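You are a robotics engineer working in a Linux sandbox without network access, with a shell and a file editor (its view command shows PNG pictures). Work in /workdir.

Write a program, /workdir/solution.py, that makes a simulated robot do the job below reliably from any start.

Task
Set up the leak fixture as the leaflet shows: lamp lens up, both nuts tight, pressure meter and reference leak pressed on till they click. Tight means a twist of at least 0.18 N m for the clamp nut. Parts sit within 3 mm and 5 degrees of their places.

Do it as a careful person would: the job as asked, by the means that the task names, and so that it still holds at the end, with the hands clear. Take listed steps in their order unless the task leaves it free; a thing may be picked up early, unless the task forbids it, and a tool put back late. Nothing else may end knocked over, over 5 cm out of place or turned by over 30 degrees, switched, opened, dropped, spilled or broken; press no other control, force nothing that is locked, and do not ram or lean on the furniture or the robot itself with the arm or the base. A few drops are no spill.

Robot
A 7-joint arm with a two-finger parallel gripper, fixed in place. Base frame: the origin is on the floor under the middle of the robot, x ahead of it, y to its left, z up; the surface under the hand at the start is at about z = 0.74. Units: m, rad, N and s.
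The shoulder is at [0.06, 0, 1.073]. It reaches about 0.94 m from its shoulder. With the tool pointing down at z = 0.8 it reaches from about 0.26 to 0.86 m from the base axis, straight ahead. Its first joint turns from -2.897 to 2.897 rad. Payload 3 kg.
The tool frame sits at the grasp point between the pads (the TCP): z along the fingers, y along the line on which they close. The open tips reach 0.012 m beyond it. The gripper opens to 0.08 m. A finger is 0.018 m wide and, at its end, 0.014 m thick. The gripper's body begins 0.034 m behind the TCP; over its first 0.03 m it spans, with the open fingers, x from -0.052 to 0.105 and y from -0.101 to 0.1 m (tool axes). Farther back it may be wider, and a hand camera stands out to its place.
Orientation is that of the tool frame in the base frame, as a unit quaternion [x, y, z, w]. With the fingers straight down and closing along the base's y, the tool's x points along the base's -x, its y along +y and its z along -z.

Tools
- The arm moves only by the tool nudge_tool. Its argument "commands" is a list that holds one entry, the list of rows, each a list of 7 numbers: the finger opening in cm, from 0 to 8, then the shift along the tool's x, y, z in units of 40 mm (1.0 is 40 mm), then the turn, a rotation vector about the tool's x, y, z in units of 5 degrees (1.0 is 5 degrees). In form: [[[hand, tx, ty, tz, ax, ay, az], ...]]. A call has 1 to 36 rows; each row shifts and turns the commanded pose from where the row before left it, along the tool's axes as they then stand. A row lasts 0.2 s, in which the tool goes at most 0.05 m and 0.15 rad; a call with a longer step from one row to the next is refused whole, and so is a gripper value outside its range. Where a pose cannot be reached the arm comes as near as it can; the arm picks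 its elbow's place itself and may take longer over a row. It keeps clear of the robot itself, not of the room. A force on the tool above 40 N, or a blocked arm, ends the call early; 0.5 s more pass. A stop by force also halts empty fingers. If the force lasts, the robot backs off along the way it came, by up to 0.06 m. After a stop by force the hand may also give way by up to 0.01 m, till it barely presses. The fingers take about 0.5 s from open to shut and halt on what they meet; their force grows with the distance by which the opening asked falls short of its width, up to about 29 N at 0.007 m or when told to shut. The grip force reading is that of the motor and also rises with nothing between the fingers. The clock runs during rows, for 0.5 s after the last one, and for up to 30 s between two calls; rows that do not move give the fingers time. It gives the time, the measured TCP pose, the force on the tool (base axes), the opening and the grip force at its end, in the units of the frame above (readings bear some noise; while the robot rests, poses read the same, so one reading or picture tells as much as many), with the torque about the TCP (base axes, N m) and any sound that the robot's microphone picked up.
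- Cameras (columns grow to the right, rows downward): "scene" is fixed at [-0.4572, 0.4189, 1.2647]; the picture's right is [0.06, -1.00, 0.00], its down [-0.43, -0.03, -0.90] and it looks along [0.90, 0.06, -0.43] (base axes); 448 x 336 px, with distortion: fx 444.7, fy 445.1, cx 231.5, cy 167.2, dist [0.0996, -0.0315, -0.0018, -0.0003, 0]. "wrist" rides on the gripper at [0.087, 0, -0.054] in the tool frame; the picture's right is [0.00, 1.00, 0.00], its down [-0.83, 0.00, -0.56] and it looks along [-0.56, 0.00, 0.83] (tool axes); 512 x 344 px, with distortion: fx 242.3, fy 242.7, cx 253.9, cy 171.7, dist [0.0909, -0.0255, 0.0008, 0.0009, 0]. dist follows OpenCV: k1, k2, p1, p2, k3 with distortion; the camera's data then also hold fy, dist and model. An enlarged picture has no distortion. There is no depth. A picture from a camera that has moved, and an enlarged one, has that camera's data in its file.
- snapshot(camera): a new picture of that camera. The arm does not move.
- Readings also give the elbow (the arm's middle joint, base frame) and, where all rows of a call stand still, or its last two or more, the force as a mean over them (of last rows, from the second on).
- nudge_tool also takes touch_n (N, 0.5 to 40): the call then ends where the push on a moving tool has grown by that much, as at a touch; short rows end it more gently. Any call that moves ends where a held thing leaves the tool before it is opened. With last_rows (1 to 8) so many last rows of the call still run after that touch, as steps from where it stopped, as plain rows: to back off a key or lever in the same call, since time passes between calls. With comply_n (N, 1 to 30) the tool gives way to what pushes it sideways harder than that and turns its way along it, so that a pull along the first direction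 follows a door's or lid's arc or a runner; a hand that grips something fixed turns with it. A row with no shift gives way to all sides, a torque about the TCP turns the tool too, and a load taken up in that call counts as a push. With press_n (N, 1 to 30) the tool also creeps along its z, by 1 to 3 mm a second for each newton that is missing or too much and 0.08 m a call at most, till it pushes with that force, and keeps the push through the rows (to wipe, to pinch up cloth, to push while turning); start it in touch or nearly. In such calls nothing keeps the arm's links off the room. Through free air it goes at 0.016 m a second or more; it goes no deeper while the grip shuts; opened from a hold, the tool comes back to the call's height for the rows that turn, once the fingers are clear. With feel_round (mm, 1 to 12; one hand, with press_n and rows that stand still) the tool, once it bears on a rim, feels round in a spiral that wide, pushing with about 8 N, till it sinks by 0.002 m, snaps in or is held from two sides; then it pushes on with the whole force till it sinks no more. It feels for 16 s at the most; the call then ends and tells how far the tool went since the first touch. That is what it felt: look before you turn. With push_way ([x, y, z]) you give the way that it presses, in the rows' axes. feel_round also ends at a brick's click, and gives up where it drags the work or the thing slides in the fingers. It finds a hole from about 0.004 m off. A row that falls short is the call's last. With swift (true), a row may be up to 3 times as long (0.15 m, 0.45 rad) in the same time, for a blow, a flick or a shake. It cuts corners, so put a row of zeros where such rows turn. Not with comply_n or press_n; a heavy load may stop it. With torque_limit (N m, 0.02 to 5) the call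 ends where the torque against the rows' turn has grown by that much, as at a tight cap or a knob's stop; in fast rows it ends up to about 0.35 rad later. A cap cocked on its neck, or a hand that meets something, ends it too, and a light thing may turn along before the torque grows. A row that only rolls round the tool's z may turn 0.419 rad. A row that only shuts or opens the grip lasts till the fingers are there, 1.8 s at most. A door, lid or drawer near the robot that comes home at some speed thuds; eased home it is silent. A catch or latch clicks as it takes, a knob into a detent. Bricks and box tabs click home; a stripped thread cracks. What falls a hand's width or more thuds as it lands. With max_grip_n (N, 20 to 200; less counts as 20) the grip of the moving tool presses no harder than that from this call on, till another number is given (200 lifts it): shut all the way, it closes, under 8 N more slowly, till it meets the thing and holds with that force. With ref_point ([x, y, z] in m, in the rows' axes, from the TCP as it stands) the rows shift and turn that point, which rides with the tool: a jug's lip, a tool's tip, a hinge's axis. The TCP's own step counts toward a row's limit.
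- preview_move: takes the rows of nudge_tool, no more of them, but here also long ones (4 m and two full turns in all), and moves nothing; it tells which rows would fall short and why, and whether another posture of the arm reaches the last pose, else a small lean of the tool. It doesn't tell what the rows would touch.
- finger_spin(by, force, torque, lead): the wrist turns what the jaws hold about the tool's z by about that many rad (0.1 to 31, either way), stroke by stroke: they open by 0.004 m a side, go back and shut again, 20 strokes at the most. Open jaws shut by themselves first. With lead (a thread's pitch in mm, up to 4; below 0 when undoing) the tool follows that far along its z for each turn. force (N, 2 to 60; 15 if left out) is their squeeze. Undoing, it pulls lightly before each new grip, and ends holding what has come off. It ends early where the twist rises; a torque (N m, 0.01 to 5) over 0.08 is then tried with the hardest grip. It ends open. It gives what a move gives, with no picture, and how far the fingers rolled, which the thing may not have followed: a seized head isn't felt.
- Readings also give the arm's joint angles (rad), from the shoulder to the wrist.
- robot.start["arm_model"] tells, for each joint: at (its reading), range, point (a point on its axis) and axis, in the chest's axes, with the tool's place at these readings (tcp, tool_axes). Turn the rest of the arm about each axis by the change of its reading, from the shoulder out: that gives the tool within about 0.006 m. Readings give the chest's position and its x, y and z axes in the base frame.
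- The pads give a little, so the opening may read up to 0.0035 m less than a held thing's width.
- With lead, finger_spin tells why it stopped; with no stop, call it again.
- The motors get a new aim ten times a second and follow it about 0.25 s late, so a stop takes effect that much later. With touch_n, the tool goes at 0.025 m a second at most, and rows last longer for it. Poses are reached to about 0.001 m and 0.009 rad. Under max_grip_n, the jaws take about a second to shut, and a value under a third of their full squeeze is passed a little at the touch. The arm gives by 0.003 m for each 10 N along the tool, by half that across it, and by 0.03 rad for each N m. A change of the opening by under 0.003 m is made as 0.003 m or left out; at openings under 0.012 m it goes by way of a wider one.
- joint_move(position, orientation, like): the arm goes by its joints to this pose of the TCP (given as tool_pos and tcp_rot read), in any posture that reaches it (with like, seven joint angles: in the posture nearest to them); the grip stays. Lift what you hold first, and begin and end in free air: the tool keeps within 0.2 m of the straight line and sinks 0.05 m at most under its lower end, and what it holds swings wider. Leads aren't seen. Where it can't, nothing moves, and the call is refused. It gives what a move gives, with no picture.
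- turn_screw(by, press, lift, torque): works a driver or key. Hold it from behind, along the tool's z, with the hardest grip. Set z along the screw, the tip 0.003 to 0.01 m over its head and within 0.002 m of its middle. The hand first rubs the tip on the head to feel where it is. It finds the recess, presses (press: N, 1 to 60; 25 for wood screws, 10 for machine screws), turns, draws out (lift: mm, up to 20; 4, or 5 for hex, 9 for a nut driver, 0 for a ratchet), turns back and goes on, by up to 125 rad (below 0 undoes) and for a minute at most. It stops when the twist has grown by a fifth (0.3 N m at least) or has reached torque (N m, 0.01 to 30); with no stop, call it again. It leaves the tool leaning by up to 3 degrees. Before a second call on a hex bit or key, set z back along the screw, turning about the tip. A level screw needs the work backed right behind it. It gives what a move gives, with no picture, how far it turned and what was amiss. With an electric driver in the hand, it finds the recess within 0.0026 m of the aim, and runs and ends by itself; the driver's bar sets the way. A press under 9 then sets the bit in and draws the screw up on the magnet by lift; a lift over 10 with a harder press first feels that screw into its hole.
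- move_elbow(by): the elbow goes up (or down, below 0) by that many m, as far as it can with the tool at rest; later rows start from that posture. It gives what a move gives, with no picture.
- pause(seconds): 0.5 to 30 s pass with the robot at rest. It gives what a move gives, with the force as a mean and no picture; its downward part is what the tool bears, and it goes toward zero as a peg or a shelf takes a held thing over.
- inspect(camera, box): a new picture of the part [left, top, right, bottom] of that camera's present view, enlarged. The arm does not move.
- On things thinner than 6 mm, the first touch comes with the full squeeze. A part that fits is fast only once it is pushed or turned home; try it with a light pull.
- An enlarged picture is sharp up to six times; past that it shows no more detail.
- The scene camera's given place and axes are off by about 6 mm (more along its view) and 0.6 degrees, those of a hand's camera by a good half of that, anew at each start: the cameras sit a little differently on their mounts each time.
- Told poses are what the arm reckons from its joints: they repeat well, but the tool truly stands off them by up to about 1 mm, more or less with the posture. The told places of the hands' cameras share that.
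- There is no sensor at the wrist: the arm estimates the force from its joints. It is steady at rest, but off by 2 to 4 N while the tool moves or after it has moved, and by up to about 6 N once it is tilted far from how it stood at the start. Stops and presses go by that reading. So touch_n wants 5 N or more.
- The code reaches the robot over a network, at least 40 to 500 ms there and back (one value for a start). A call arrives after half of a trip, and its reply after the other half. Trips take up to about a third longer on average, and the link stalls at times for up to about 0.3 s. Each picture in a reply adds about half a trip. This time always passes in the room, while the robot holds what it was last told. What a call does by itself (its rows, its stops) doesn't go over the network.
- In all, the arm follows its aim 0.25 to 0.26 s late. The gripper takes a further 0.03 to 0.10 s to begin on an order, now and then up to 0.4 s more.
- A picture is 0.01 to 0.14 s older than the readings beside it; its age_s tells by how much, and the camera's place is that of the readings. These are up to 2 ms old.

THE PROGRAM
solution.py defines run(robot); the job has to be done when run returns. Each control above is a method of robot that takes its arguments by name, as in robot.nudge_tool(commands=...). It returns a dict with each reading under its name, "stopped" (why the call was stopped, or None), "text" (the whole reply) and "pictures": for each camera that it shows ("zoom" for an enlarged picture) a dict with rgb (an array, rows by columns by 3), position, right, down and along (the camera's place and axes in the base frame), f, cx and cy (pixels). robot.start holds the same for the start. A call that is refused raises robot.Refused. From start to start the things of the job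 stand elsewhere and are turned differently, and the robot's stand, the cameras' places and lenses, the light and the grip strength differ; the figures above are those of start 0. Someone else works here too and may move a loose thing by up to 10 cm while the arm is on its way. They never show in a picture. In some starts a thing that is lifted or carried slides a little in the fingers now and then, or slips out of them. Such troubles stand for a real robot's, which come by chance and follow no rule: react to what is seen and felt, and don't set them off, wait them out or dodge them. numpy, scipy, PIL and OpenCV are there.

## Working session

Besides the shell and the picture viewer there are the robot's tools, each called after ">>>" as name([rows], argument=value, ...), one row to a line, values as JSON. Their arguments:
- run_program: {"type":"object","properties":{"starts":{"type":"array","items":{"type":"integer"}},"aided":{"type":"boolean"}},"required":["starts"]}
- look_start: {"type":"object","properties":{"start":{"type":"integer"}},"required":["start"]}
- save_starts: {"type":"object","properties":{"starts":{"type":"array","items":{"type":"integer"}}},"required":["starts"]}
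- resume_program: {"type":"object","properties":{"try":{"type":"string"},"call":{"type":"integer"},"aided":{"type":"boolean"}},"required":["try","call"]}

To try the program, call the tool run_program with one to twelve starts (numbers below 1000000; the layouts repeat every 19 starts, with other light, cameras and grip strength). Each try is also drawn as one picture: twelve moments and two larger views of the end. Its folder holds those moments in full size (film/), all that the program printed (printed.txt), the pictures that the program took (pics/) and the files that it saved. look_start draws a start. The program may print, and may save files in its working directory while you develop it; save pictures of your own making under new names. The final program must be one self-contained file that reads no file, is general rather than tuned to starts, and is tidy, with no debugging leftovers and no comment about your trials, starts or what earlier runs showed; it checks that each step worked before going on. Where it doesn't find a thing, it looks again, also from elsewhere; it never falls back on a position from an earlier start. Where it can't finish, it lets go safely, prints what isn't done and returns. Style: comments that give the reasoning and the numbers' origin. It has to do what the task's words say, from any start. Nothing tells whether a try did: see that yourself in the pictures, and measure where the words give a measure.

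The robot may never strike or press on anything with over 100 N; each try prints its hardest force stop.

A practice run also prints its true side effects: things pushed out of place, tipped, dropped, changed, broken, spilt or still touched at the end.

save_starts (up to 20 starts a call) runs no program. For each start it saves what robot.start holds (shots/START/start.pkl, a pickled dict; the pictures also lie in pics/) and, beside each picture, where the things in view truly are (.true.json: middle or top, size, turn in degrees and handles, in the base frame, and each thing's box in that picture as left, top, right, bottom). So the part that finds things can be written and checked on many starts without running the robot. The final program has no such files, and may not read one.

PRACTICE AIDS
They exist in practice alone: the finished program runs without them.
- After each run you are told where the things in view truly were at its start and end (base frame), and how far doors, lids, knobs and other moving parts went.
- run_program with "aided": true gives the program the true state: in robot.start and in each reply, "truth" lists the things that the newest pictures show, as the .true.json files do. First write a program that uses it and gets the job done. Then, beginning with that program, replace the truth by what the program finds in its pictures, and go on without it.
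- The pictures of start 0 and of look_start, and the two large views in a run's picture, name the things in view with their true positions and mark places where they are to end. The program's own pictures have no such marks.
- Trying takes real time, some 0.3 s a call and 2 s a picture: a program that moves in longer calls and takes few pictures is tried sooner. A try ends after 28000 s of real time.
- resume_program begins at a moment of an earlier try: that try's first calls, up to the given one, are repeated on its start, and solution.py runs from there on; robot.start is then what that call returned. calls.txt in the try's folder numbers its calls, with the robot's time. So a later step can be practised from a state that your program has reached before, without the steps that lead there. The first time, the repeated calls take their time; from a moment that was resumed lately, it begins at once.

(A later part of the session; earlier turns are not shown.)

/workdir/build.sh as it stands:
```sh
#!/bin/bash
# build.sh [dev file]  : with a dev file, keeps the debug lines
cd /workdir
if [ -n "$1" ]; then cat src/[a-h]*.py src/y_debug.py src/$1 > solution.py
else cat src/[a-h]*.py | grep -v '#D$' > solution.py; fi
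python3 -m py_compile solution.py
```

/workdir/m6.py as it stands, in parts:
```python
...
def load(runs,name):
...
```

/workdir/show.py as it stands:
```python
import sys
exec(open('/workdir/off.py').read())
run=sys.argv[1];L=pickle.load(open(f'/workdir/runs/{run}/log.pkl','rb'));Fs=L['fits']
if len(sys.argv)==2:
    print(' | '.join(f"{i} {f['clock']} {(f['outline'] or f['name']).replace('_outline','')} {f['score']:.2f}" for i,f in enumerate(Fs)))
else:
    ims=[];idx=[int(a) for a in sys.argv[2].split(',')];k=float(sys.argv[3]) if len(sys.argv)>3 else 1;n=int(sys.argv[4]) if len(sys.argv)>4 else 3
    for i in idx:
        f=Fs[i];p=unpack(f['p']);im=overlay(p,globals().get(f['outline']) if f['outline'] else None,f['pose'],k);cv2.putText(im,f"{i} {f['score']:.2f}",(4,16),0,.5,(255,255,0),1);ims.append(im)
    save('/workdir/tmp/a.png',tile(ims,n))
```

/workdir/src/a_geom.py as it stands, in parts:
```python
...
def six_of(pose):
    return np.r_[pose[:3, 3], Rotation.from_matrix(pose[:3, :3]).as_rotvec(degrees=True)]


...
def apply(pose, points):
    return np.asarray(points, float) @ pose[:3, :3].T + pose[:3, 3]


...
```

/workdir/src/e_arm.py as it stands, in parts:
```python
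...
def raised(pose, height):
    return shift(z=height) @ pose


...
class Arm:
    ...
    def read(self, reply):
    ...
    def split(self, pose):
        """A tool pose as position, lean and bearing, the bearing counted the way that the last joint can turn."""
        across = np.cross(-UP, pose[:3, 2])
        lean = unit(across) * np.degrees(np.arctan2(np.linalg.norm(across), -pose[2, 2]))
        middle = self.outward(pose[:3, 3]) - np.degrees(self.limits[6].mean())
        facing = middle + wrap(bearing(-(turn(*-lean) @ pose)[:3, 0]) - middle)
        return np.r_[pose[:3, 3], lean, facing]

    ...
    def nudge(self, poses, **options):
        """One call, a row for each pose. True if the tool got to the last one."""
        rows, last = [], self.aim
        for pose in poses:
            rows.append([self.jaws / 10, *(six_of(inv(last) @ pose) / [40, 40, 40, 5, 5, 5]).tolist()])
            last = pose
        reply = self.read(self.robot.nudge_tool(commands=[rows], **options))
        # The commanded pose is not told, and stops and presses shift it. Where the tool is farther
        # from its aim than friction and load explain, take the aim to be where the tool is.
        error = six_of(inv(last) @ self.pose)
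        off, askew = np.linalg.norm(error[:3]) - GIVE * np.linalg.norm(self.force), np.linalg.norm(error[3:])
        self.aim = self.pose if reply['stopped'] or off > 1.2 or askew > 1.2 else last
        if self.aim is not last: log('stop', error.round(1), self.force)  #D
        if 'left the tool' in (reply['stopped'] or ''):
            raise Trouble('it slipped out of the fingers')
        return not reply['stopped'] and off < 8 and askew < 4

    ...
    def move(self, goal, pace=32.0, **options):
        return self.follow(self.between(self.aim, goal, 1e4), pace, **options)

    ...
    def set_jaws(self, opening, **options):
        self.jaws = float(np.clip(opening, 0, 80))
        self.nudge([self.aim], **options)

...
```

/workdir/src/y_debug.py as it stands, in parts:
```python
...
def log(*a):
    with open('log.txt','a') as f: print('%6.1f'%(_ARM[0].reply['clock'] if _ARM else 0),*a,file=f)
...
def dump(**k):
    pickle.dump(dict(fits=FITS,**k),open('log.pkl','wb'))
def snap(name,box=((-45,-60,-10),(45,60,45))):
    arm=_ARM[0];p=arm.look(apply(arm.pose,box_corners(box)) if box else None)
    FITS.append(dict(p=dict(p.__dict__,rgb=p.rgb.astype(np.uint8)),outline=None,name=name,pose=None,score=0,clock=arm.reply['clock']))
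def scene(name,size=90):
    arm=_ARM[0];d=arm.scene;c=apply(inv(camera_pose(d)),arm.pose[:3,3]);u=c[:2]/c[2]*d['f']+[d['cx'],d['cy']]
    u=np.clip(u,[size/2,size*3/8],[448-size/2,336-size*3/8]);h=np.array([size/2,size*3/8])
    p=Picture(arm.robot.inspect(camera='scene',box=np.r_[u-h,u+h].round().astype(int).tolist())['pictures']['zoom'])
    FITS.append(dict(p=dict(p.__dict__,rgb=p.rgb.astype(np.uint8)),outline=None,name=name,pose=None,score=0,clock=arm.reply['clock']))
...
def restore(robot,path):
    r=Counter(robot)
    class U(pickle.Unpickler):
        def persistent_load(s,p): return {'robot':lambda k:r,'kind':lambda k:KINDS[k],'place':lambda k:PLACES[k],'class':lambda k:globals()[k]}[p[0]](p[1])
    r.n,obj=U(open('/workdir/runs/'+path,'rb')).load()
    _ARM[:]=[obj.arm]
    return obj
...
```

```bash
cd /workdir; awk '$1>45 && $1<150' runs/054_start12/dbg.txt | cut -c1-110;  awk '$1>55 && $1<100' runs/054_start12/log.txt | grep -vE 'recog|travel|gauge|plan|closed|TROUBLE' | sed -E "s/\[[-0-9., ]+\] Q/ Q/; s/nudge_tool//" | cut -c1-150; cat > tmp/ls.py <<'EOF'
import pickle,sys
F=pickle.load(open(f'/workdir/runs/{sys.argv[1]}/log.pkl','rb'))['fits'];k=sys.argv[2];a,b=map(float,sys.argv[3:5]) if len(sys.argv)>3 else (0,1e9)
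lo=float(sys.argv[5]) if len(sys.argv)>5 else -1
for i,f in enumerate(F):
    if any(x in str(f['outline'] or f['name']) for x in k.split(',')) and a<=f['clock']<=b and (f['score']>lo or f['pose'] is None): print(i,round(f['clock']),str(f['outline'] or f['name'])[:4],round(float(f['score']),2),*(() if f['pose'] is None else (*f['pose'][:3,3].round().astype(int),f['pose'][2,2].round(1))),end=' | ')
print()
EOF
python3 tmp/ls.py 054_start12 ring 55 150 .5
```

```text
  49.2 closed 49.0 44.1 [-0.5 -0.6 -1. ]
  57.0 fixture [-1.94  2.    1.03 -0.01 -0.49  0.  ] 0.95
  65.1 in [ 0.2 -0.5  0.3  0.   0.4 -0.1] [-2.  -4.2 12.2]
  70.6 PLACED nest [-0.3 -0.8  0.1  0.1  0.3  0.1] 0.89
  70.6 plan seal ring True (-1, 15, 1.5) 0.0 34 r 856
  82.8 gauge seal ring [-0.7  5.3  1.9  0.   0.  -0. ] 0.94
  93.9 closed 0.0 33.6 [-0.7 -0.7 -1.5]
  95.2 TROUBLE the fingers did not shut on it
  97.3 plan seal ring True (1, -15, 1.5) 0.0 40 r 861
 114.0 gauge seal ring [ 0.3  0.   0.3  0.   0.  -0. ] 0.96
 126.6 closed 0.0 28.1 [ 0.  -1.7 -1.9]
 128.0 TROUBLE the fingers did not shut on it
 130.0 plan seal ring True (-1, -15, 1.5) 0.0 41 r 854
 140.7 elbow [ 1.065  1.169  0.262  1.018 -0.213  0.66  -2.676]
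  57.0 hold [-0.06 -0.11 40.66] [-0.13  0.01  0.09  0.05 -0.04 -0.  ] 0.79 49.0
  57.0 fixture [-1.94  2.    1.03 -0.01 -0.49  0.  ] 0.95
  57.0 #36  {} 3 -> 59.7 0.049 44.3 [-0.8, -2.3, -1.5]  Q 0.66 0.72 0.21 1.7 -0.21 0.73 -0.7 EQ 
  59.7 line_up [-0.54  0.61 -0.19]
  59.7 #38  {} 1 -> 61.3 0.049 44.4 [-1.2, -1.8, -1.4]  Q 0.66 0.72 0.21 1.7 -0.21 0.73 -0.7 EQ 
  61.3 line_up [0.16 0.3  0.19]
  61.3 free [-1.2 -1.8 -1.4]
  61.3 #40  {'press_n': 12, 'push_way': [-0.00030552367375626273, 0.005147019161144503, 0.9999867073361723], 'comply_n': 5} 12 -> 65.1 0.049 44.0 [-2.
  65.1 stop [ 0.2 -1.  19.3 -0.1  0.4 -0. ] [-2.  -4.2 12.2]
  65.1 hold [-0.11 -0.09 40.53] [ 0.01  0.03 -0.13  0.01 -0.11  0.13] 0.83 49.0
  65.1 in [ 0.2 -0.5  0.3  0.   0.4 -0.1] [-2.  -4.2 12.2]
  65.1 #42  {} 1 -> 66.8 0.049 43.9 [2.9, 1.1, 2.8]  Q 0.67 0.77 0.2 1.68 -0.22 0.72 -0.69 EQ 
  66.8 #43  {} 1 -> 68.8 0.06 0.1 [2.3, 0.0, -1.8]  Q 0.67 0.76 0.2 1.69 -0.22 0.72 -0.69 EQ 
  68.8 #44  {} 5 -> 70.6 0.06 0.1 [0.2, -0.7, -4.0]  Q 0.65 0.69 0.22 1.7 -0.2 0.79 -0.7 EQ 
  70.6 stop [ 1.4  1.1  4.6 -0.8  0.1  0.2] [ 0.2 -0.7 -4. ]
  70.6 PLACED nest [-0.3 -0.8  0.1  0.1  0.3  0.1] 0.89
  70.6 CHECKPOINT 2 45
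  70.6 #46  {} 16 -> 82.8 0.0133 0.0 [0.9, -2.7, -0.2]  Q 1.15 1.14 0.13 1.02 -0.04 0.66 0.4 EQ 
  82.8 rest [302.  826.  738.9   0.    0.   48. ] 1.0
  82.8 #49  {} 6 -> 86.5 0.0133 0.2 [-1.2, -2.3, -2.0]  Q 1.19 1.31 0.12 0.82 -0.04 0.69 0.41 EQ 
  86.5 line_up [-0.8   0.33 -0.61]
  86.5 #51  {'touch_n': 6} 6 -> 89.1 0.0133 0.0 [1.4, -2.1, 0.0]  Q 1.19 1.34 0.12 0.78 -0.04 0.69 0.41 EQ 
  89.1 #52  {} 4 -> 90.8 0.0133 0.0 [-0.3, 0.3, -1.6]  Q 1.17 1.3 0.13 0.87 -0.04 0.65 0.4 EQ 
  90.8 #53  {'touch_n': 6} 5 -> 92.6 0.0133 0.1 [-0.7, -0.7, -1.6]  Q 1.17 1.31 0.13 0.86 -0.04 0.65 0.4 EQ 
  92.6 #54  {'max_grip_n': 20} 1 -> 93.9 0.0 33.6 [-0.7, -0.7, -1.5]  Q 1.17 1.31 0.13 0.86 -0.04 0.65 0.4 EQ 
  93.9 #55  {} 1 -> 95.2 0.0129 0.0 [-0.7, -0.7, -1.6]  Q 1.17 1.31 0.13 0.86 -0.04 0.65 0.4 EQ 
  95.2 #56  {} 6 -> 97.3 0.0129 0.0 [-0.5, -0.4, -2.3]  Q 1.16 1.19 0.13 0.96 -0.04 0.68 0.4 EQ 
  97.3 #57  {} 30 -> 114.0 0.0129 0.0 [-0.8, -1.3, -2.5]  Q 0.92 1.26 0.6 0.94 -0.64 0.76 -2.51 EQ 
74 83 ring 0.94 302 826 752 1.0 | 78 114 ring 0.91 309 817 752 1.0 | 80 114 ring 0.55 309 816 749 1.0 | 82 114 ring 0.96 309 817 752 1.0 | 84 114 ring 0.51 309 817 753 1.0 | 
```

```bash
cd /workdir && cat > src/z_t.py <<'EOF'


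def run(robot):
    hands=restore(robot,'054_start12/cp_2.pkl');arm,bench=hands.arm,hands.bench
    arm.read(robot.start);arm.aim=arm.pose;arm.jaws=13.
    try:
        print(six_of(arm.pose).round(1),arm.split(arm.pose).round(1),apply(arm.pose,[0,0,8]).round(1))
        box=((-15,-25,-10),(15,25,25))
        snap('a',box);scene('a',40);arm.set_jaws(0,max_grip_n=20);print(arm.opening);snap('b',box);scene('b',40)
        arm.move(raised(arm.aim,15),4.);snap('c',box);scene('c',40)
    finally: dump()
EOF
./build.sh z_t.py
```

```text
(no output)
```

>>> resume_program(try="054_start12", call=53)

```text
start 12: the program ran to its end; ended at 99 s after 8 calls; force stops 0; side effects: none; picture: runs/055_start12/film.png
truly, at the start (base frame, m): nylon nest middle [0.237, 0.509, 0.758], turned -103.0 degrees; seal ring middle [0.303, 0.826, 0.755], turned 138.0 degrees; deck lamp middle [0.416, 0.324, 0.757], turned 111.0 degrees; test bell middle [0.332, 0.619, 0.755], turned 64.0 degrees; clamp bar middle [0.672, 0.335, 0.747], turned 130.0 degrees; pressure meter middle [0.754, 0.398, 0.759], turned 131.0 degrees; reference leak middle [0.699, 0.512, 0.751], turned -12.0 degrees; clamp nut middle [0.627, 0.282, 0.75], turned 141.0 degrees; clamp nut middle [0.688, 0.436, 0.75], turned 68.0 degrees
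truly, at the end (base frame, m): nylon nest middle [0.506, 0.505, 0.778], turned -45.0 degrees; seal ring middle [0.309, 0.817, 0.755], turned 142.0 degrees; deck lamp middle [0.416, 0.324, 0.757], turned 111.0 degrees; test bell middle [0.332, 0.619, 0.755], turned 64.0 degrees; seal rest middle [0.303, 0.826, 0.746], turned 48.0 degrees; parts bin middle [0.35, 1.128, 0.79], turned -45.0 degrees; leaflet middle [0.696, 0.775, 0.873], turned -51.0 degrees
[330.2 796.1 761.5 -67.  155.   25. ] [330.2 796.1 761.5  19.1  -1.9   0.   46.7] [330.5 798.7 753.9]
0.0
```

```bash
cd /workdir && python3 show.py 055_start12 0,2,4,1,3,5 1 3
```

```text
(no output)
```

```bash
cd /workdir; ls; ls src; wc -l src/*
```

```text
__pycache__
build.sh
lib.py
m1.py
m2.py
m3.py
m4.py
m5.py
m6.py
off.py
pics
runs
shots
show.py
solution.py
src
src_old1
src_old2
src_old3
src_old4
start0
t1.py
t2.py
t3.py
t4.py
tmp
a_geom.py
b_shapes.py
b_solids.py
c_fit.py
d_find.py
e_arm.py
f_bench.py
g_plan.py
h_job.py
h_run.py
y_debug.py
z_cal.py
z_cal2.py
z_dev.py
z_drop.py
z_drop2.py
z_drop3.py
z_full.py
z_survey.py
z_t.py
    76 src/a_geom.py
   217 src/b_shapes.py
   165 src/b_solids.py
   192 src/c_fit.py
   133 src/d_find.py
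   249 src/e_arm.py
   290 src/f_bench.py
   232 src/g_plan.py
   332 src/h_job.py
    52 src/h_run.py
    73 src/y_debug.py
    26 src/z_cal.py
    33 src/z_cal2.py
     6 src/z_dev.py
    54 src/z_drop.py
    39 src/z_drop2.py
    33 src/z_drop3.py
     5 src/z_full.py
    30 src/z_survey.py
    11 src/z_t.py
  2248 total
```

View /workdir/tmp/a.png

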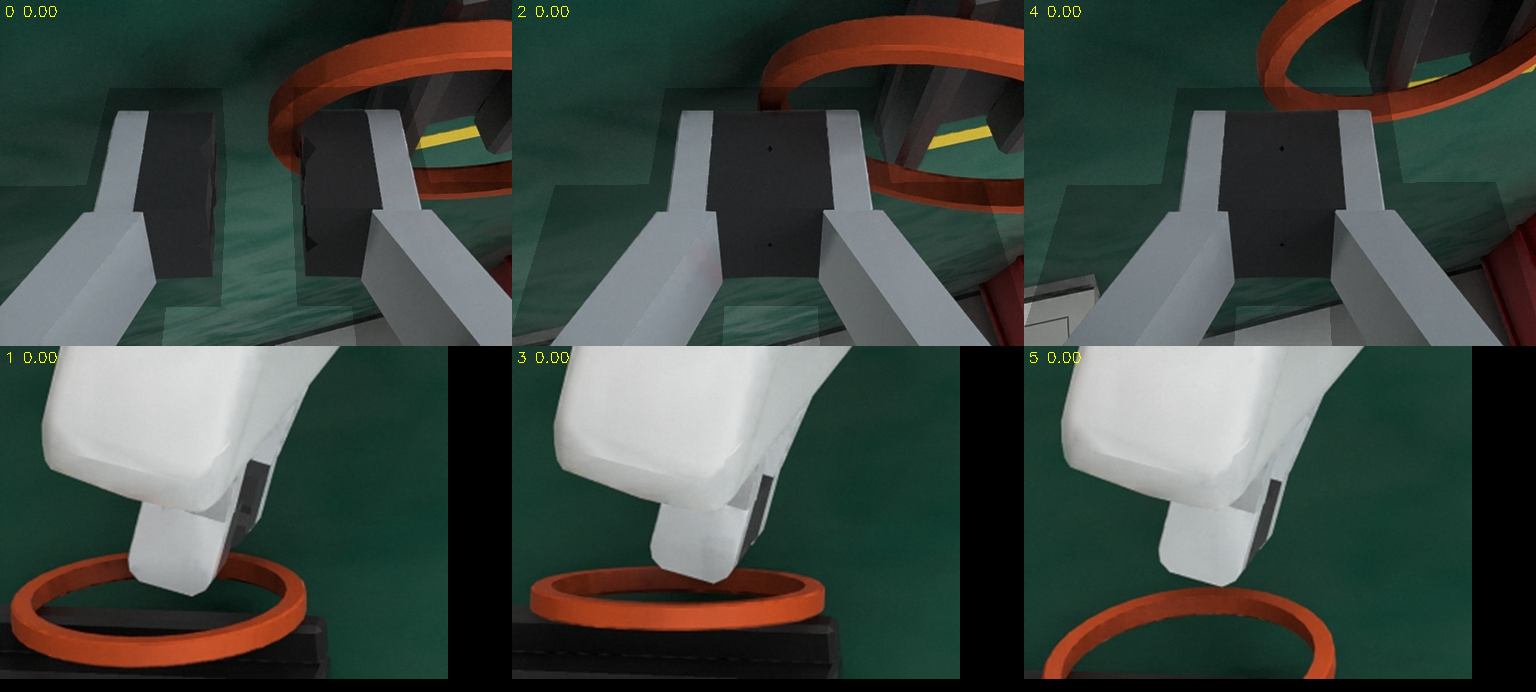

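```bash
cd /workdir; cat src/g_plan.py
```

```text
# ---------------------------------------------------------------------------
# Choosing how to hold a part. The hand points straight down where it can, and
# leans to reach far, to stand up what lies, or to keep clear of something.
# ---------------------------------------------------------------------------

PAD = 8.0      # the pads bear from 5 to 11 mm beyond the TCP, and the tips touch at 13
SPARE = 14.0   # the jaws open this much wider than the part
PITCHES = (0, 15, 25, -15, -25, -35, -45)  # beyond these the camera or the black box meets the mat
# Attitudes of the hand, and how far under the TCP the mat has to be to leave it 7 mm and the fingers 1 mm.
LEANS = [(tool, min(lowest(placed(HAND, tool)) - 7, lowest(placed(fingers(0, 0), tool)) - 1))
         for tool in (hand(0, pitch) for pitch in range(-60, 41, 2))]


@dataclass(eq=False)
class Place:
    name: str
    kind: Kind
    seat: np.ndarray   # in the fixture's frame
    lead: float        # this far above that, the part first meets its guides
    play: float = 0.0  # the fingers may stop short by this much, for it slides home by itself


NUT_PLACES = (Place('nut on the blue side', NUT, shift(x=-POST_X, z=STUD_TOP - 9), 9.0),  # where the thread begins
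              Place('nut on the red side', NUT, shift(x=POST_X, z=STUD_TOP - 9), 9.0))
PLACES = (Place('nest', NEST, shift(z=PLATE_TOP), DOWEL_TOP - PLATE_TOP),
          Place('seal ring', RING, shift(z=PLATE_TOP + NEST_DECK), NEST_TOP - NEST_DECK, 12.0),
          Place('lamp', LAMP, shift(z=PLATE_TOP + NEST_FLOOR), NEST_TOP - NEST_FLOOR, 10.0),
          Place('bell', BELL, shift(z=BAR_SEAT - 30), 18.5),
          Place('bar', BAR, shift(z=BAR_SEAT), STUD_TOP - BAR_SEAT),
          *NUT_PLACES,
          Place('pressure meter', METER, shift(-PORT_X, PORT_Y, PORT_TOP), NIPPLE_TOP - PORT_TOP),
          Place('reference leak', LEAK, shift(PORT_X, PORT_Y, PORT_TOP), NIPPLE_TOP - PORT_TOP))


@dataclass(eq=False)
class Grip:
    tool: np.ndarray
    hold: np.ndarray  # the part's pose in the tool frame, once the jaws have shut on it
    opening: float
    family: tuple     # the grips of a family differ only by a turn that leaves the part looking the same
    cost: float
    skew: float = 0.0
    drag: tuple = (0.0, 0.0, 0.0)  # the open fingers shift the part this far before they shut


def cheapest(options, judge):
    """Of pairs of cost and option, the one that costs least once `judge` has added to that."""
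    winner, least = None, np.inf
    for cost, option in sorted(options, key=lambda pair: pair[0]):
        if cost >= least:
            break
        cost += judge(option)
        if cost < least:
            winner, least = option, cost
    return winner, least


def dip(pitch):
    """How far the lowest corner of the fingers lies under the middle between the pads."""
    return 5 * np.cos(np.radians(pitch)) + 9 * np.sin(np.radians(abs(pitch)))


def ring_grips(ring, rest):
    """One finger inside the wall and one outside: deep, with the wall over free air, or just by the tips.

    To make room for the inner finger, the ring is drawn over the side of its rest, but not so far that it
    tips off. Over free air the outer finger may also go lower than the inner one, which gives more reach.
    """
    is_on_rest = rest is not None and gap(rest, ring.pose) < 20 and tilt_of(ring.pose) < 5
    for facing, side, pitch in itertools.product(range(0, 360, 15), (1, -1), PITCHES[:5]):
        wall = shift(*27.0 * side * hand(facing)[:3, 1])
        ways = [(RING.waist, 0, 0, 0), (dip(pitch) + 0.6, 0, 0, 30)]
        ways += [(RING.waist, roll, drag, roll * 2 / 3) for roll in (0, 12) for drag in (6, 12) if is_on_rest]
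        for height, roll, drag, cost in ways:
            square = ring.pose @ wall @ shift(z=height) @ hand(facing, pitch)  # the pads turn the wall square to them
            aside = drag * unit((square - ring.pose)[:3, 3] * [1, 1, 0])
            if not drag or abs(apply(inv(rest), ring.pose[:3, 3] + aside)[1]) < REST[0].half[1]:
                yield Grip(shift(*aside) @ square @ turn(x=side * roll) @ shift(z=-PAD),
                           shift(z=PAD) @ inv(square) @ ring.pose, 13.0, (side, pitch, height),
                           cost + abs(pitch) / 3, drag=aside)


def grips_of(thing, table, awry):
    """The ways to take a part. With `awry`, also those in which the jaws turn it as they shut."""
    kind, frame = thing.kind, thing.waist()
    floor = max(table, lowest(thing.solids()) + NEST_DECK * (kind is NEST))
    is_oblong = kind is BAR or is_lying(thing.pose)
    most = {LEAK: 45, BAR: 30}.get(kind, 0) * (awry and is_oblong)
    for facing, pitch, skew in itertools.product((0, 180) if is_oblong else range(0, 360, 10),
                                                 PITCHES + (30, -50) * thing.has_tumbled(), range(-most, most + 1, 15)):
        opening = kind.width / np.cos(np.radians(skew)) + 18 * np.tan(np.radians(abs(skew))) + SPARE
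        middle = raised(frame, max(0.0, floor + 1.7 + dip(pitch) - frame[2, 3]))
        attitude = hand(facing, pitch) @ shift(z=-PAD)
        cost = abs(pitch) / 3 + abs(skew) / 2 + 20 * (kind is BAR and pitch > 15)  # then the bar blinds the camera
        if opening <= 80:
            yield Grip(middle @ turn(z=skew) @ attitude, inv(middle @ attitude) @ thing.pose, opening,
                       (pitch, facing % 180 if kind is NEST else facing * is_oblong), cost, skew)


def righted(kind, hold):
    """How to set down a held part that has tumbled: as nearly upright as the hand can lean without meeting the mat.
    From taking to letting go that makes some 80 degrees, so what is upside down takes two goes."""
    held, rests = surround(placed(kind.solids, hold), 0), []
    for tool, depth in LEANS:
        points = apply(tool, held)
        if points[:, 2].min() < depth or abs(tool[0, 2]) < 0.01:
            rests.append(shift(*-points[:, :2].mean(0), -points[:, 2].min()) @ tool @ hold)
    return min(rests, key=tilt_of)


class Planner:
    def __init__(self, bench):
        self.bench, self.arm = bench, bench.arm
        self.tried = []  # where the hand has taken and set down parts: what has to be done again has not served

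    def staleness(self, tool):
        changes = [six_of(inv(other) @ tool) for other in self.tried]
        return 15 * sum(np.linalg.norm(change[:3]) < 10 and np.linalg.norm(change[3:]) < 12 for change in changes)

    def twist(self, tool):
        """It costs a little to turn the hand away from the middle of the last joint's range."""
        return abs(self.arm.split(tool)[6] - self.arm.outward(tool[:3, 3])) / 40

    def stretch(self, tool):
        """With the elbow at 1 rad the arm has 25 mm of reach left, at 0.75 rad only 7 mm."""
        joints = self.arm.posture(tool)
        return np.inf if joints is None else 30 * max(0.0, 1.0 - joints[3]) + 100 * max(0.0, 0.75 - joints[3])

    def trouble(self, tool, thing, opening, play=0.0):
        """What a pose for taking or letting go costs in lack of room and in stretch."""
        room = self.bench.room(tool, thing.kind.width, opening, thing, play)
        return 15 - room + self.stretch(tool) if room > 5.5 else np.inf

    def delivery(self, thing, hold, place):
        """The turn about the upright with which a part so held best goes on its seat, or None, and its cost."""
        seat = raised(self.bench.seat(place), place.lead * (thing.kind is RING))
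        others = self.bench.solids(but=thing)

        def judge(yaw):
            tool = seat @ turn(z=yaw) @ inv(hold)
            cost = self.trouble(tool, thing, thing.kind.width + 10, place.play)
            if cost == np.inf:
                return cost
            points = apply(raised(seat, place.lead), surround(thing.kind.solids, 0)[::5])
            return cost + 30 * hidden(points, (raised(tool, place.lead) @ self.arm.camera)[:3, 3], others).mean()

        yaws = (0, 180) if thing.kind.period == 180 else range(0, 360, 8)
        return cheapest([(self.twist(seat @ turn(z=yaw) @ inv(hold)), yaw) for yaw in yaws], judge)

    def grip(self, thing, place=None):
        """The best way to take a part so that it can go straight to this place, or to take it at all."""
        deliveries = {}
        if place is not None and thing.has_tumbled():
            return None, np.inf

        def judge(grip):
            if deliveries.get(grip.family) == np.inf:
                return np.inf
            cost = self.trouble(grip.tool, thing, grip.opening)
            if cost < np.inf and np.any(grip.drag):
                cost += self.stretch(shift(*-grip.drag) @ grip.tool)
            if cost == np.inf or clearance(HAND, placed(thing.kind.solids, grip.hold), 5.0) < 5:
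                return np.inf
            if grip.skew and clearance(placed(thing.kind.solids, grip.tool @ grip.hold),
                                       self.bench.solids(but=thing), 5.0) < 5:
                return np.inf
            if place is not None and grip.family not in deliveries:
                deliveries[grip.family] = self.delivery(thing, grip.hold, place)[1]
            if thing.has_tumbled() and grip.family not in deliveries:
                deliveries[grip.family] = 1.5 * tilt_of(righted(thing.kind, grip.hold))
            return cost + deliveries.get(grip.family, 0.0)

        grips = ring_grips(thing, self.bench.rest) if thing.kind is RING else grips_of(thing, self.bench.table, place is None)
        return cheapest([(grip.cost + self.twist(grip.tool) + self.staleness(grip.tool), grip) for grip in grips], judge)

    def draw(self, thing):
        """A pose with the shut fingertips on a part's top, and the shift that brings the part within reach."""
        out, others = self.arm.outward(thing.middle()), self.bench.solids(but=thing)
        top = np.r_[thing.middle()[:2], surround(thing.solids(), 0)[:, 2].max()] - 3 * heading(out)
        tools = [shift(*top + dip(pitch) * UP) @ hand(out + 180 * (pitch < 0) + aside, pitch) @ shift(z=-PAD)
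                 for pitch in (25, 30, 35, -35, -45) for aside in (0, 8, -8, 15, -15, 22, -22)]
        tool = cheapest([(0, tool) for tool in tools], lambda tool: self.trouble(tool, thing, 0.0))[0]

        def judge(way):
            room = min(clearance(placed(thing.solids(), shift(*part * way)), others, 30.0) for part in (0.33, 0.67, 1))
            return 30 - room + self.trouble(shift(*way) @ tool, thing, 0.0) if room > 4 else np.inf

        ways = [-length * heading(out + aside) for length in (40, 60, 80, 100) for aside in range(-45, 46, 15)]
        way = None if tool is None else cheapest([(self.arm.radius(top + way) / 2, way) for way in ways], judge)[0]
        if way is None:
            raise Failure(f'the {thing.kind.name} is out of reach')
        return tool, way

    def spare_spot(self, thing, hold, rest, place):
        """A pose on the bare mat in which the held part can be set down, and then taken as its place needs."""
        arm, bench, held = self.arm, self.bench, thing.pose
        size = max(solid.half.max() for solid in thing.kind.solids)
        disc = grid(size + 20, 10.0)
        out = arm.outward(bench.fixture[:3, 3])
        spots = [arm.shoulder * [1, 1, 0] + bench.table * UP + radius * heading(out + aside)
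                 for radius in range(440, 701, 20) for aside in range(-40, 41, 3)]
        others = bench.solids(but=thing)
        spots = [spot for spot in spots if min(solid.distance(spot[None] + 10 * UP) for solid in others) > size + 45]
        # The way there is shorter, and lower, if it doesn't lead over the fixture.
        plate = placed(FIXTURE, bench.fixture)[0]
        spots.sort(key=lambda spot: np.linalg.norm(spot - held[:3, 3])
                   + 200 * (plate.distance(np.linspace(spot, np.r_[held[:2, 3], spot[2]], 20)) < size))

        def judge(pose):
            cost = self.trouble(pose @ inv(hold), thing, thing.kind.width + 10, max(place.play, 4.0))
            if cost < np.inf and (thing.kind.period == 180 or is_lying(rest)):
                thing.pose = pose
                cost += np.clip(self.grip(thing, None if thing.has_tumbled() else place)[1] - 25, 0, 100)
                thing.pose = held
            return cost

        tried, best, least = [], None, np.inf
        for spot in spots:
            if len(tried) > 12 or least < 15:
                break
            if all(np.linalg.norm(spot - other) > 45 for other in tried) and bench.is_bare(spot + disc):
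                tried.append(spot)
                poses = [shift(*spot) @ turn(z=yaw) @ rest for yaw in range(0, 360, 30)]
                costs = [self.twist(pose @ inv(hold)) + self.staleness(pose @ inv(hold)) for pose in poses]
                pose, cost = cheapest(zip(costs, poses), judge)
                best, least = (pose, cost) if cost < least else (best, least)
        if best is None:
            raise Failure(f'there is no room to set the {thing.kind.name} down')
        self.tried.append(best @ inv(hold))
        return best
```

```bash
cd /workdir; cat src/h_job.py src/h_run.py
```

```text
# ---------------------------------------------------------------------------
# Taking parts and putting them in place.
# ---------------------------------------------------------------------------

HOVER = 60.0  # from this far above its grip, the camera sees a part whole, clear of the fingers
CLICKING = (METER, LEAK)
TIGHT = 0.3   # N m: well over the 0.18 asked for, and under the 0.45 at which the fingers slip


class Hands:
    def __init__(self, bench):
        self.bench, self.arm, self.planner = bench, bench.arm, Planner(bench)
        self.thing = self.hold = None  # what is in the fingers, and its pose in the tool frame
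        self.rest = None               # how that lay on the mat
        self.visited = None            # the last place to which a part was carried

    def install(self, place):
        """Fit the part that belongs in a place. False if it only had to be laid ready for that."""
        return self.has_settled(place) or self.fetch(place) and self.put_in(place)

    def is_holding(self):
        return self.thing is not None and self.arm.opening > self.thing.kind.width / 2

    def recover(self, place):
        """Get the hand empty and into the clear."""
        if self.is_holding():
            return self.lay_aside(place)
        if self.thing is not None:
            self.thing.pose = self.arm.pose @ self.hold
            self.bench.forget(self.thing)
            self.thing = self.hold = None
        self.arm.move(raised(self.arm.pose, 50), 12.0)
        self.arm.unbend()

    def withdraw(self):
        """End with an empty hand, well above the work. What is still held is lowered till it rests."""
        arm, bench = self.arm, self.bench
        if self.is_holding():
            arm.move(raised(arm.pose, bench.table - arm.pose[2, 3]), 4.0, touch_n=6)
            self.let_go()
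        arm.move(raised(arm.pose, 50), 12.0)
        arm.jaws = 80.0
        bench.travel(bench.station(arm.outward(arm.pose[:3, 3]), 420))

    # -- taking

    def fetch(self, place):
        """Take a part for a place. Where it lies badly for that, lay it elsewhere instead and return False."""
        things = self.bench.loose(place.kind)
        for goal in (place, None):
            grip, cost, thing = min(((*self.planner.grip(thing, goal), thing) for thing in things), key=lambda plan: plan[1])
            if grip is not None:
                dbg('plan', thing.kind.name, goal is not None, grip.family, grip.skew, round(cost), 'r', round(self.arm.radius(thing.middle())))  #D
                self.take(thing, grip)
                if goal is None:
                    self.lay_aside(place)
                return goal is not None
        self.draw_near(things[0])
        return False

    def draw_near(self, thing):
        """No grip reaches the part: press the shut fingertips on its top and draw it over the mat."""
        arm, bench = self.arm, self.bench
        tool, way = self.planner.draw(thing)
        arm.jaws, planned = 0.0, thing.pose
        bench.travel(raised(tool, HOVER))
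        bench.note(arm.look())
        if not bench.gauge(thing) or gap(thing.pose, planned) > 10:
            raise Trouble('it is not where it was')
        arm.move(raised(thing.pose @ inv(planned) @ tool, 6), 12.0)
        arm.press(8, 6)
        snap('drag0')  #D
        arm.nudge([shift(*part * way) @ arm.aim for part in np.linspace(0, 1, 21)[1:]], press_n=8,
                  push_way=(-UP @ arm.aim[:3, :3]).tolist())
        snap('drag1')  #D
        dbg('drawn', way.round(), arm.force, tail())  #D
        arm.aim = arm.pose
        arm.move(raised(arm.pose, HOVER), 12.0)
        thing.pose = shift(*way) @ thing.pose
        bench.gauge(thing)

    def take(self, thing, grip):
        arm, bench, kind = self.arm, self.bench, thing.kind
        planned, before, arm.jaws = thing.waist(), thing.pose, grip.opening
        self.planner.tried.append(grip.tool)
        bench.travel(raised(grip.tool, HOVER))
        bench.note(arm.look())
        if not bench.gauge(thing):
            raise Trouble('it is not where it was')
        change = thing.waist() @ inv(planned)
        tool = change @ grip.tool
        error = six_of(inv(grip.tool) @ tool)
        if (np.linalg.norm(error[:3]) > 15 or np.linalg.norm(error[3:]) > 12
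                or tilt_of(inv(change @ before) @ thing.pose) > 6
                or bench.room(tool, kind.width, grip.opening, thing, 6.0 * (kind is RING)) < 4):
            raise Trouble('it has to be taken another way')
        closed = change @ grip.tool @ grip.hold  # where it will be once the jaws have shut
        if kind is RING:
            self.straddle(tool, grip.drag, thing)
        else:
            self.descend(tool, thing)
        self.thing, self.rest, thing.rest = thing, thing.rest, None
        self.hold = inv(arm.pose) @ (closed if grip.skew or kind is RING else thing.pose)
        arm.clicked = False
        arm.set_jaws(0, max_grip_n=20 if kind is RING else 200)
        dbg('closed', round(arm.opening, 1), arm.reply['grip_force'], arm.force)  #D
        if abs(arm.opening + 0.7 - kind.width) > min(3.0, kind.width / 2):  # the pads give a little
            thing.rest, self.thing = self.rest, None
            arm.set_jaws(grip.opening)
            raise Trouble('the fingers did not shut on it')
        arm.move(raised(arm.aim, 12), 6.0)
        if not self.gauge_hold():
            raise Trouble('it sits badly in the fingers')

    def descend(self, tool, thing):
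        """Come down round a part, and centre on it by a last look."""
        arm = self.arm
        arm.move(raised(tool, 26), 16.0)
        if not arm.move(tool, 4.0, touch_n=8) and arm.pose[2, 3] > tool[2, 3] + 2.5:
            raise Trouble('the fingers met something')
        picture = arm.look(surround(thing.solids(), 8))
        outline = unhidden(thing.kind.outline, thing.pose, self.bench.solids(but=thing))
        pose, score = fit(outline, [picture], thing.pose, [2, 2, 0.5, 0, 0, 2])
        log('close', (pose - thing.pose)[:3, 3].round(2), six_of(inv(tool) @ arm.pose).round(2), round(score, 2))  #D
        if score > SURE:
            error = (tool - arm.pose + pose - thing.pose)[:3, 3]
            thing.pose = pose
            if abs(error @ tool[:3, 0]) > 1.5 or abs(error[2]) > 1.2:
                arm.move(shift(*error) @ arm.aim)
        elif score < SURE / 2 and thing.rest is not None:  # on the fixture, a nut may hide it
            raise Trouble('it is not between the fingers')

    def straddle(self, tool, drag, ring):
        """Get a finger on each side of the ring's wall, draw that aside, and go deeper if there is room."""
        arm = self.arm
        start, normal = shift(*-drag) @ tool, ring.pose[:3, 2]
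        tips = placed(fingers(13, 13)[::2], inv(ring.pose) @ start)
        above = max(0.0, 1.5 - lowest([min(tips, key=lambda tip: gap(tip.pose, UPRIGHT))]))  # by the inner one
        arm.move(shift(*(above + 8) * normal) @ start, 12.0)
        arm.line_up(shift(*(above + 8) * normal) @ start, [1.5, 1.5, 1.0], 2)
        arm.move(shift(*-8 * normal) @ arm.aim, 2.0, touch_n=6)
        arm.move(shift(*drag) @ arm.aim, 4.0)
        arm.move(shift(*-above * normal) @ arm.aim, 1.5, touch_n=6)

    def gauge_hold(self):
        """Measure how the part sits in the fingers, where it may have slid and swung. False if that isn't clear."""
        arm, kind = self.arm, self.thing.kind
        picture = arm.look(surround(placed(kind.solids, arm.pose @ self.hold), 10))
        self.thing.pose = guess = arm.pose @ self.hold
        pads = arm.pose @ shift(z=PAD)
        best = SURE
        for swings, reach in (((0,), 1.5), (range(-20, 21, 4), 9.0)):
            spins = range(-10, 10, 2) if kind is NUT else (0,)
            poses = [pads @ turn(y=swing) @ inv(pads) @ guess @ turn(z=spin) for swing in swings for spin in spins]
            pose = search(kind.outline, [picture], poses, grid(reach, reach / 9, pads[:3, 0], pads[:3, 2]), reach / 12)
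            about = shift(*pose[:3, 3]) @ turn(*six_of(pads)[3:]) if kind is RING else pads
            pose, score = fit(kind.outline, [picture], pose, [2, 2, 2, 2, 3, 2], 3.0, about)
            log('hold', (inv(arm.pose) @ pose)[:3, 3].round(2), six_of(inv(pads) @ pose @ inv(guess) @ pads).round(2), round(score, 2), round(arm.opening, 1))  #D
            if score > best:
                best, self.thing.pose, self.hold = score, pose, inv(arm.pose) @ pose
            if best > CERTAIN:
                break
        dbg('hold', round(best, 2), six_of(inv(pads) @ self.thing.pose @ inv(guess) @ pads).round(1)) if best < CERTAIN or np.abs(six_of(inv(pads) @ self.thing.pose @ inv(guess) @ pads)).max() > 2.5 else 0  #D
        return best > SURE

    # -- putting

    def carry(self, pose):
        self.bench.travel(pose @ inv(self.hold), placed(self.thing.kind.solids, self.hold), self.thing, 24.0)
        return self.gauge_hold()

    def let_go(self):
        arm, thing = self.arm, self.thing
        arm.unload()
        thing.pose = arm.pose @ self.hold
        self.thing = self.hold = None
        arm.set_jaws(thing.kind.width + 10)
        arm.move(raised(arm.aim, 45), 12.0)

    def lay_aside(self, place):
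        """Set the held part down on the mat."""
        arm, bench, thing = self.arm, self.bench, self.thing
        rest = UPRIGHT if self.rest is None or thing.kind is RING else self.rest
        tumbled = thing.kind is not LEAK and tilt_of(rest) > 20
        if tumbled:
            rest = righted(thing.kind, self.hold)
        dbg('aside', round(tilt_of(rest)))  #D
        pose = self.planner.spare_spot(thing, self.hold, rest, place)
        self.carry(raised(pose, FLOOR))
        bench.note(arm.look())
        if clearance(placed(thing.kind.solids, pose), bench.solids(but=thing), 20.0) < 20:
            raise Trouble('something has come in the way')
        arm.move(raised(pose, 9) @ inv(self.hold), 12.0)
        arm.move(raised(pose, -4) @ inv(self.hold), 2.0, touch_n=6)
        self.let_go()
        thing.pose, thing.rest = pose, rest
        if tumbled:  # it falls the rest of the way, and has to be looked at afresh
            bench.forget(thing)
        else:
            bench.gauge(thing)

    def put_in(self, place):
        """Carry the held part over its place, measure both again there, fit it, and see that it sits right."""
        bench, thing, self.visited = self.bench, self.thing, place
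        for _ in range(3):
            yaw = self.planner.delivery(thing, self.hold, place)[0]
            if yaw is None or not self.carry(raised(bench.seat(place) @ turn(z=yaw), place.lead + 14)):
                raise Trouble('it sits badly in the fingers')
            bench.gauge_fixture()
            home = bench.seat(place) @ turn(z=yaw)
            if self.hook(place, home) if thing.kind is RING else self.insert(place, home):
                break
        else:
            raise Trouble('it does not go home')
        self.let_go()
        if not self.check(thing, place, yaw):
            raise Trouble('it does not sit right')
        return True

    def has_settled(self, place):
        """A part that went missing at its place, or sat askew there, may yet have slid home."""
        arm, bench, kind = self.arm, self.bench, place.kind
        astray = [thing for thing in bench.things if thing.kind is kind and thing.rest is None and not thing.place]
        if place is not self.visited or kind in CLICKING or not (astray or kind in bench.missing()):
            return False
        seat = bench.seat(place)
        if not astray:
            astray.append(Thing(kind, seat, None))
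            bench.things += astray
        arm.jaws = 53.0  # 1.5 mm clear of the collar on either side
        bench.travel(raised(seat, kind.waist + 65) @ hand(90))
        if kind is RING and is_coloured(RING, arm.look(surround(placed(kind.solids, seat), 15)), raised(seat, 6)):
            self.tamp(astray[0], place)
        return self.check(astray[0], place, 0.0)

    def tamp(self, ring, place):
        """The ring hangs on the collar's rim: push it down with a fingertip on either side, twice, crosswise."""
        arm, bench = self.arm, self.bench
        bench.gauge_fixture()
        for facing in (55, 125):  # any more crosswise, and the hand would meet the posts
            tool = raised(bench.seat(place), RING_HEIGHT + 13) @ hand(facing)
            arm.move(raised(tool, 45), 16.0)
            arm.move(raised(tool, 18), 8.0)
            arm.line_up(raised(tool, 18), [0.7, 0.7, 2.0], 3)
            arm.move(raised(arm.aim, -18), 2.0, touch_n=8)
            dbg('tamp', (arm.pose - tool)[:3, 3].round(1), arm.force)  #D
            arm.move(raised(tool, 45), 12.0)
        ring.pose = bench.seat(place)

    def line_up(self, pose, tolerance, tries):
        tool = pose @ inv(self.hold)
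        self.arm.move(tool, 6.0)
        self.arm.line_up(tool, [tolerance, tolerance, 2.0], tries)

    def insert(self, place, home):
        """Press the part home along its guides, whose tapers lead it in from 1.5 to 2.5 mm off. True if it got there."""
        arm, clicks = self.arm, place.kind in CLICKING
        self.line_up(raised(home, place.lead + 2), 0.7, 4)
        log('free', arm.force)  #D
        arm.press(9 if place.kind in (NUT, LAMP) else 12, place.lead + 2)
        self.gauge_hold()
        entered = self.thing.pose[2, 3] < home[2, 3] + (place.lead / 2 if clicks else place.play + 3.5)
        dbg('in', self.report(home), arm.force)  #D
        for newtons in (24, 30) if clicks and entered else ():  # the couplings click at 15 to 20 N
            if not arm.clicked:
                arm.press(newtons, 0)
                dbg('pressed', arm.force, arm.clicked)  #D
        return entered and (arm.clicked or not clicks)

    def hook(self, place, home):
        """The inner finger can't pass the collar's rim. So dip the ring's far side over the collar, come down till
        that finger touches the rim, draw the far side snug, and let the ring fall the rest of the way."""
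        arm, toward = self.arm, turn(z=bearing((inv(self.hold) @ shift(z=PAD))[:3, 3]))
        tips = lowest(placed(fingers(4, 4), inv(self.hold))) - 1
        tilt = 4.0 - tips  # a degree lowers the far side by a millimetre: it goes 4 mm under the fingertips
        tilted = home @ toward @ shift(x=-1.5) @ turn(y=-tilt) @ inv(toward)
        self.line_up(raised(tilted, place.lead + tilt / 2 + 2.5), 0.7, 5)
        arm.move(raised(arm.aim, -9), 1.5, touch_n=6)
        arm.move(raised(shift(*2.7 * (home @ toward)[:3, 0]) @ arm.pose, 0.5), 1.0)
        self.gauge_hold()  #D
        dbg('hook', round(tilt, 1), self.report(home))  #D
        return True

    def check(self, thing, place, yaw):
        """Measure a part that has been let go. It counts as fitted if it sits well within what the task allows."""
        home = self.bench.fixture @ place.seat @ turn(z=yaw)
        picture = self.arm.look(surround(placed(thing.kind.solids, home), 15))
        thing.pose, score = self.bench.refit(thing, picture, [home, thing.pose])
        dbg('PLACED', thing.kind.name, self.report(home, thing), round(score, 2))  #D
        error = six_of(inv(home) @ thing.pose)[:3] / [1, 1, 2 if thing.kind is NUT else 1]  # a nut sinks till its thread bites
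        if thing.kind in CLICKING and (score < SURE or np.linalg.norm(error) < 5):
            thing.pose, thing.place = home, place  # its click has told that more surely than a picture can
        elif score < SURE:
            self.bench.forget(thing)
        elif np.linalg.norm(error) < 2.4 and tilt_of(inv(home) @ thing.pose) < 4:
            thing.place = place
        return thing.place is place

    def report(self, home, thing=None):  #D
        pose = (thing or self.thing).pose  #D
        facing = turn(z=self.arm.split(self.arm.pose)[6])  #D
        return np.r_[(pose - home)[:3, 3] @ facing[:3, :3], six_of(inv(facing) @ pose @ inv(home) @ facing)[3:]].round(1)  #D

    # -- screwing

    def tighten(self, place):
        """Run a nut down with the fingers and tighten it. True if it then bears on the bar."""
        arm, bench = self.arm, self.bench
        nut = next(thing for thing in bench.things if thing.place is place)
        stud = np.r_[place.seat[:2, 3], BAR_SEAT + 15.2]

        def grip():
            return shift(*apply(bench.fixture, stud)[:2], nut.pose[2, 3] + 19.5) @ hand(arm.outward(nut.middle()))

        arm.jaws = 42.0
        bench.travel(raised(grip(), 32))
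        bench.gauge_fixture()
        for _ in range(6):  # the thread takes six turns, a call about three
            arm.move(grip(), 5.0 if arm.pose[2, 3] > grip()[2, 3] + 10 else 16.0)
            arm.line_up(grip(), [0.7, 0.7, 1.5], 3)
            rolled, tight = arm.spin(TIGHT)
            nut.pose = raised(nut.pose, -rolled / (2 * np.pi) * PITCH)
            pose, score = bench.refit(nut, arm.look(surround(nut.solids(), 8)), [nut.pose])
            nut.pose = pose if score > SURE else nut.pose
            height = nut.pose[2, 3] - apply(bench.fixture, stud)[2]
            dbg('spun', rolled, tight, round(height, 1), round(score, 2), tail())  #D
            if tight:
                break
        arm.move(raised(arm.aim, 40), 12.0)
        return tight and height < 1.5


# ---------------------------------------------------------------------------
# The job.
# ---------------------------------------------------------------------------

TRIES = 12


def steps_of(hands):
    """The leaflet's steps in their order: a name, the place it concerns, and a function that tells if it worked."""
    steps = [('find the base plate and the parts', None, hands.bench.explore)]
    for place in PLACES:
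        steps.append((f'fit the {place.name}', place, partial(hands.install, place)))
        if place is NUT_PLACES[-1]:  # the second nut settles the bar, so the first is gone over again
            steps += [(f'{verb} the {nut.name}', nut, partial(hands.tighten, nut))
                      for verb, nut in zip(('tighten', 'tighten', 'retighten'), NUT_PLACES * 2)]
    return steps


def persist(hands, name, place, action):
    """Do a step, starting it over whenever something goes wrong."""
    troubled = False
    for _ in range(TRIES):
        try:
            if troubled:
                hands.recover(place)
            troubled = False
            if action():
                return
        except (Trouble, hands.arm.robot.Refused) as trouble:
            print(f'{name}: {trouble}')
            dbg('TROUBLE', trouble)  #D
            troubled = True
    raise Failure(f'{TRIES} tries came to nothing')


def run(robot):
    hands = Hands(Bench(Arm(robot)))
    steps = steps_of(hands)
    try:
        while steps:
            persist(hands, *steps[0])
            steps.pop(0)
        print('The fixture is set up.')
    except Failure as failure:
        print(f'Stopped: {failure}. Not done: {"; ".join(name for name, _, _ in steps)}.')
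    for _ in range(3):
        try:
            return hands.withdraw()
        except (Trouble, robot.Refused) as trouble:
            print(f'withdraw: {trouble}')
```

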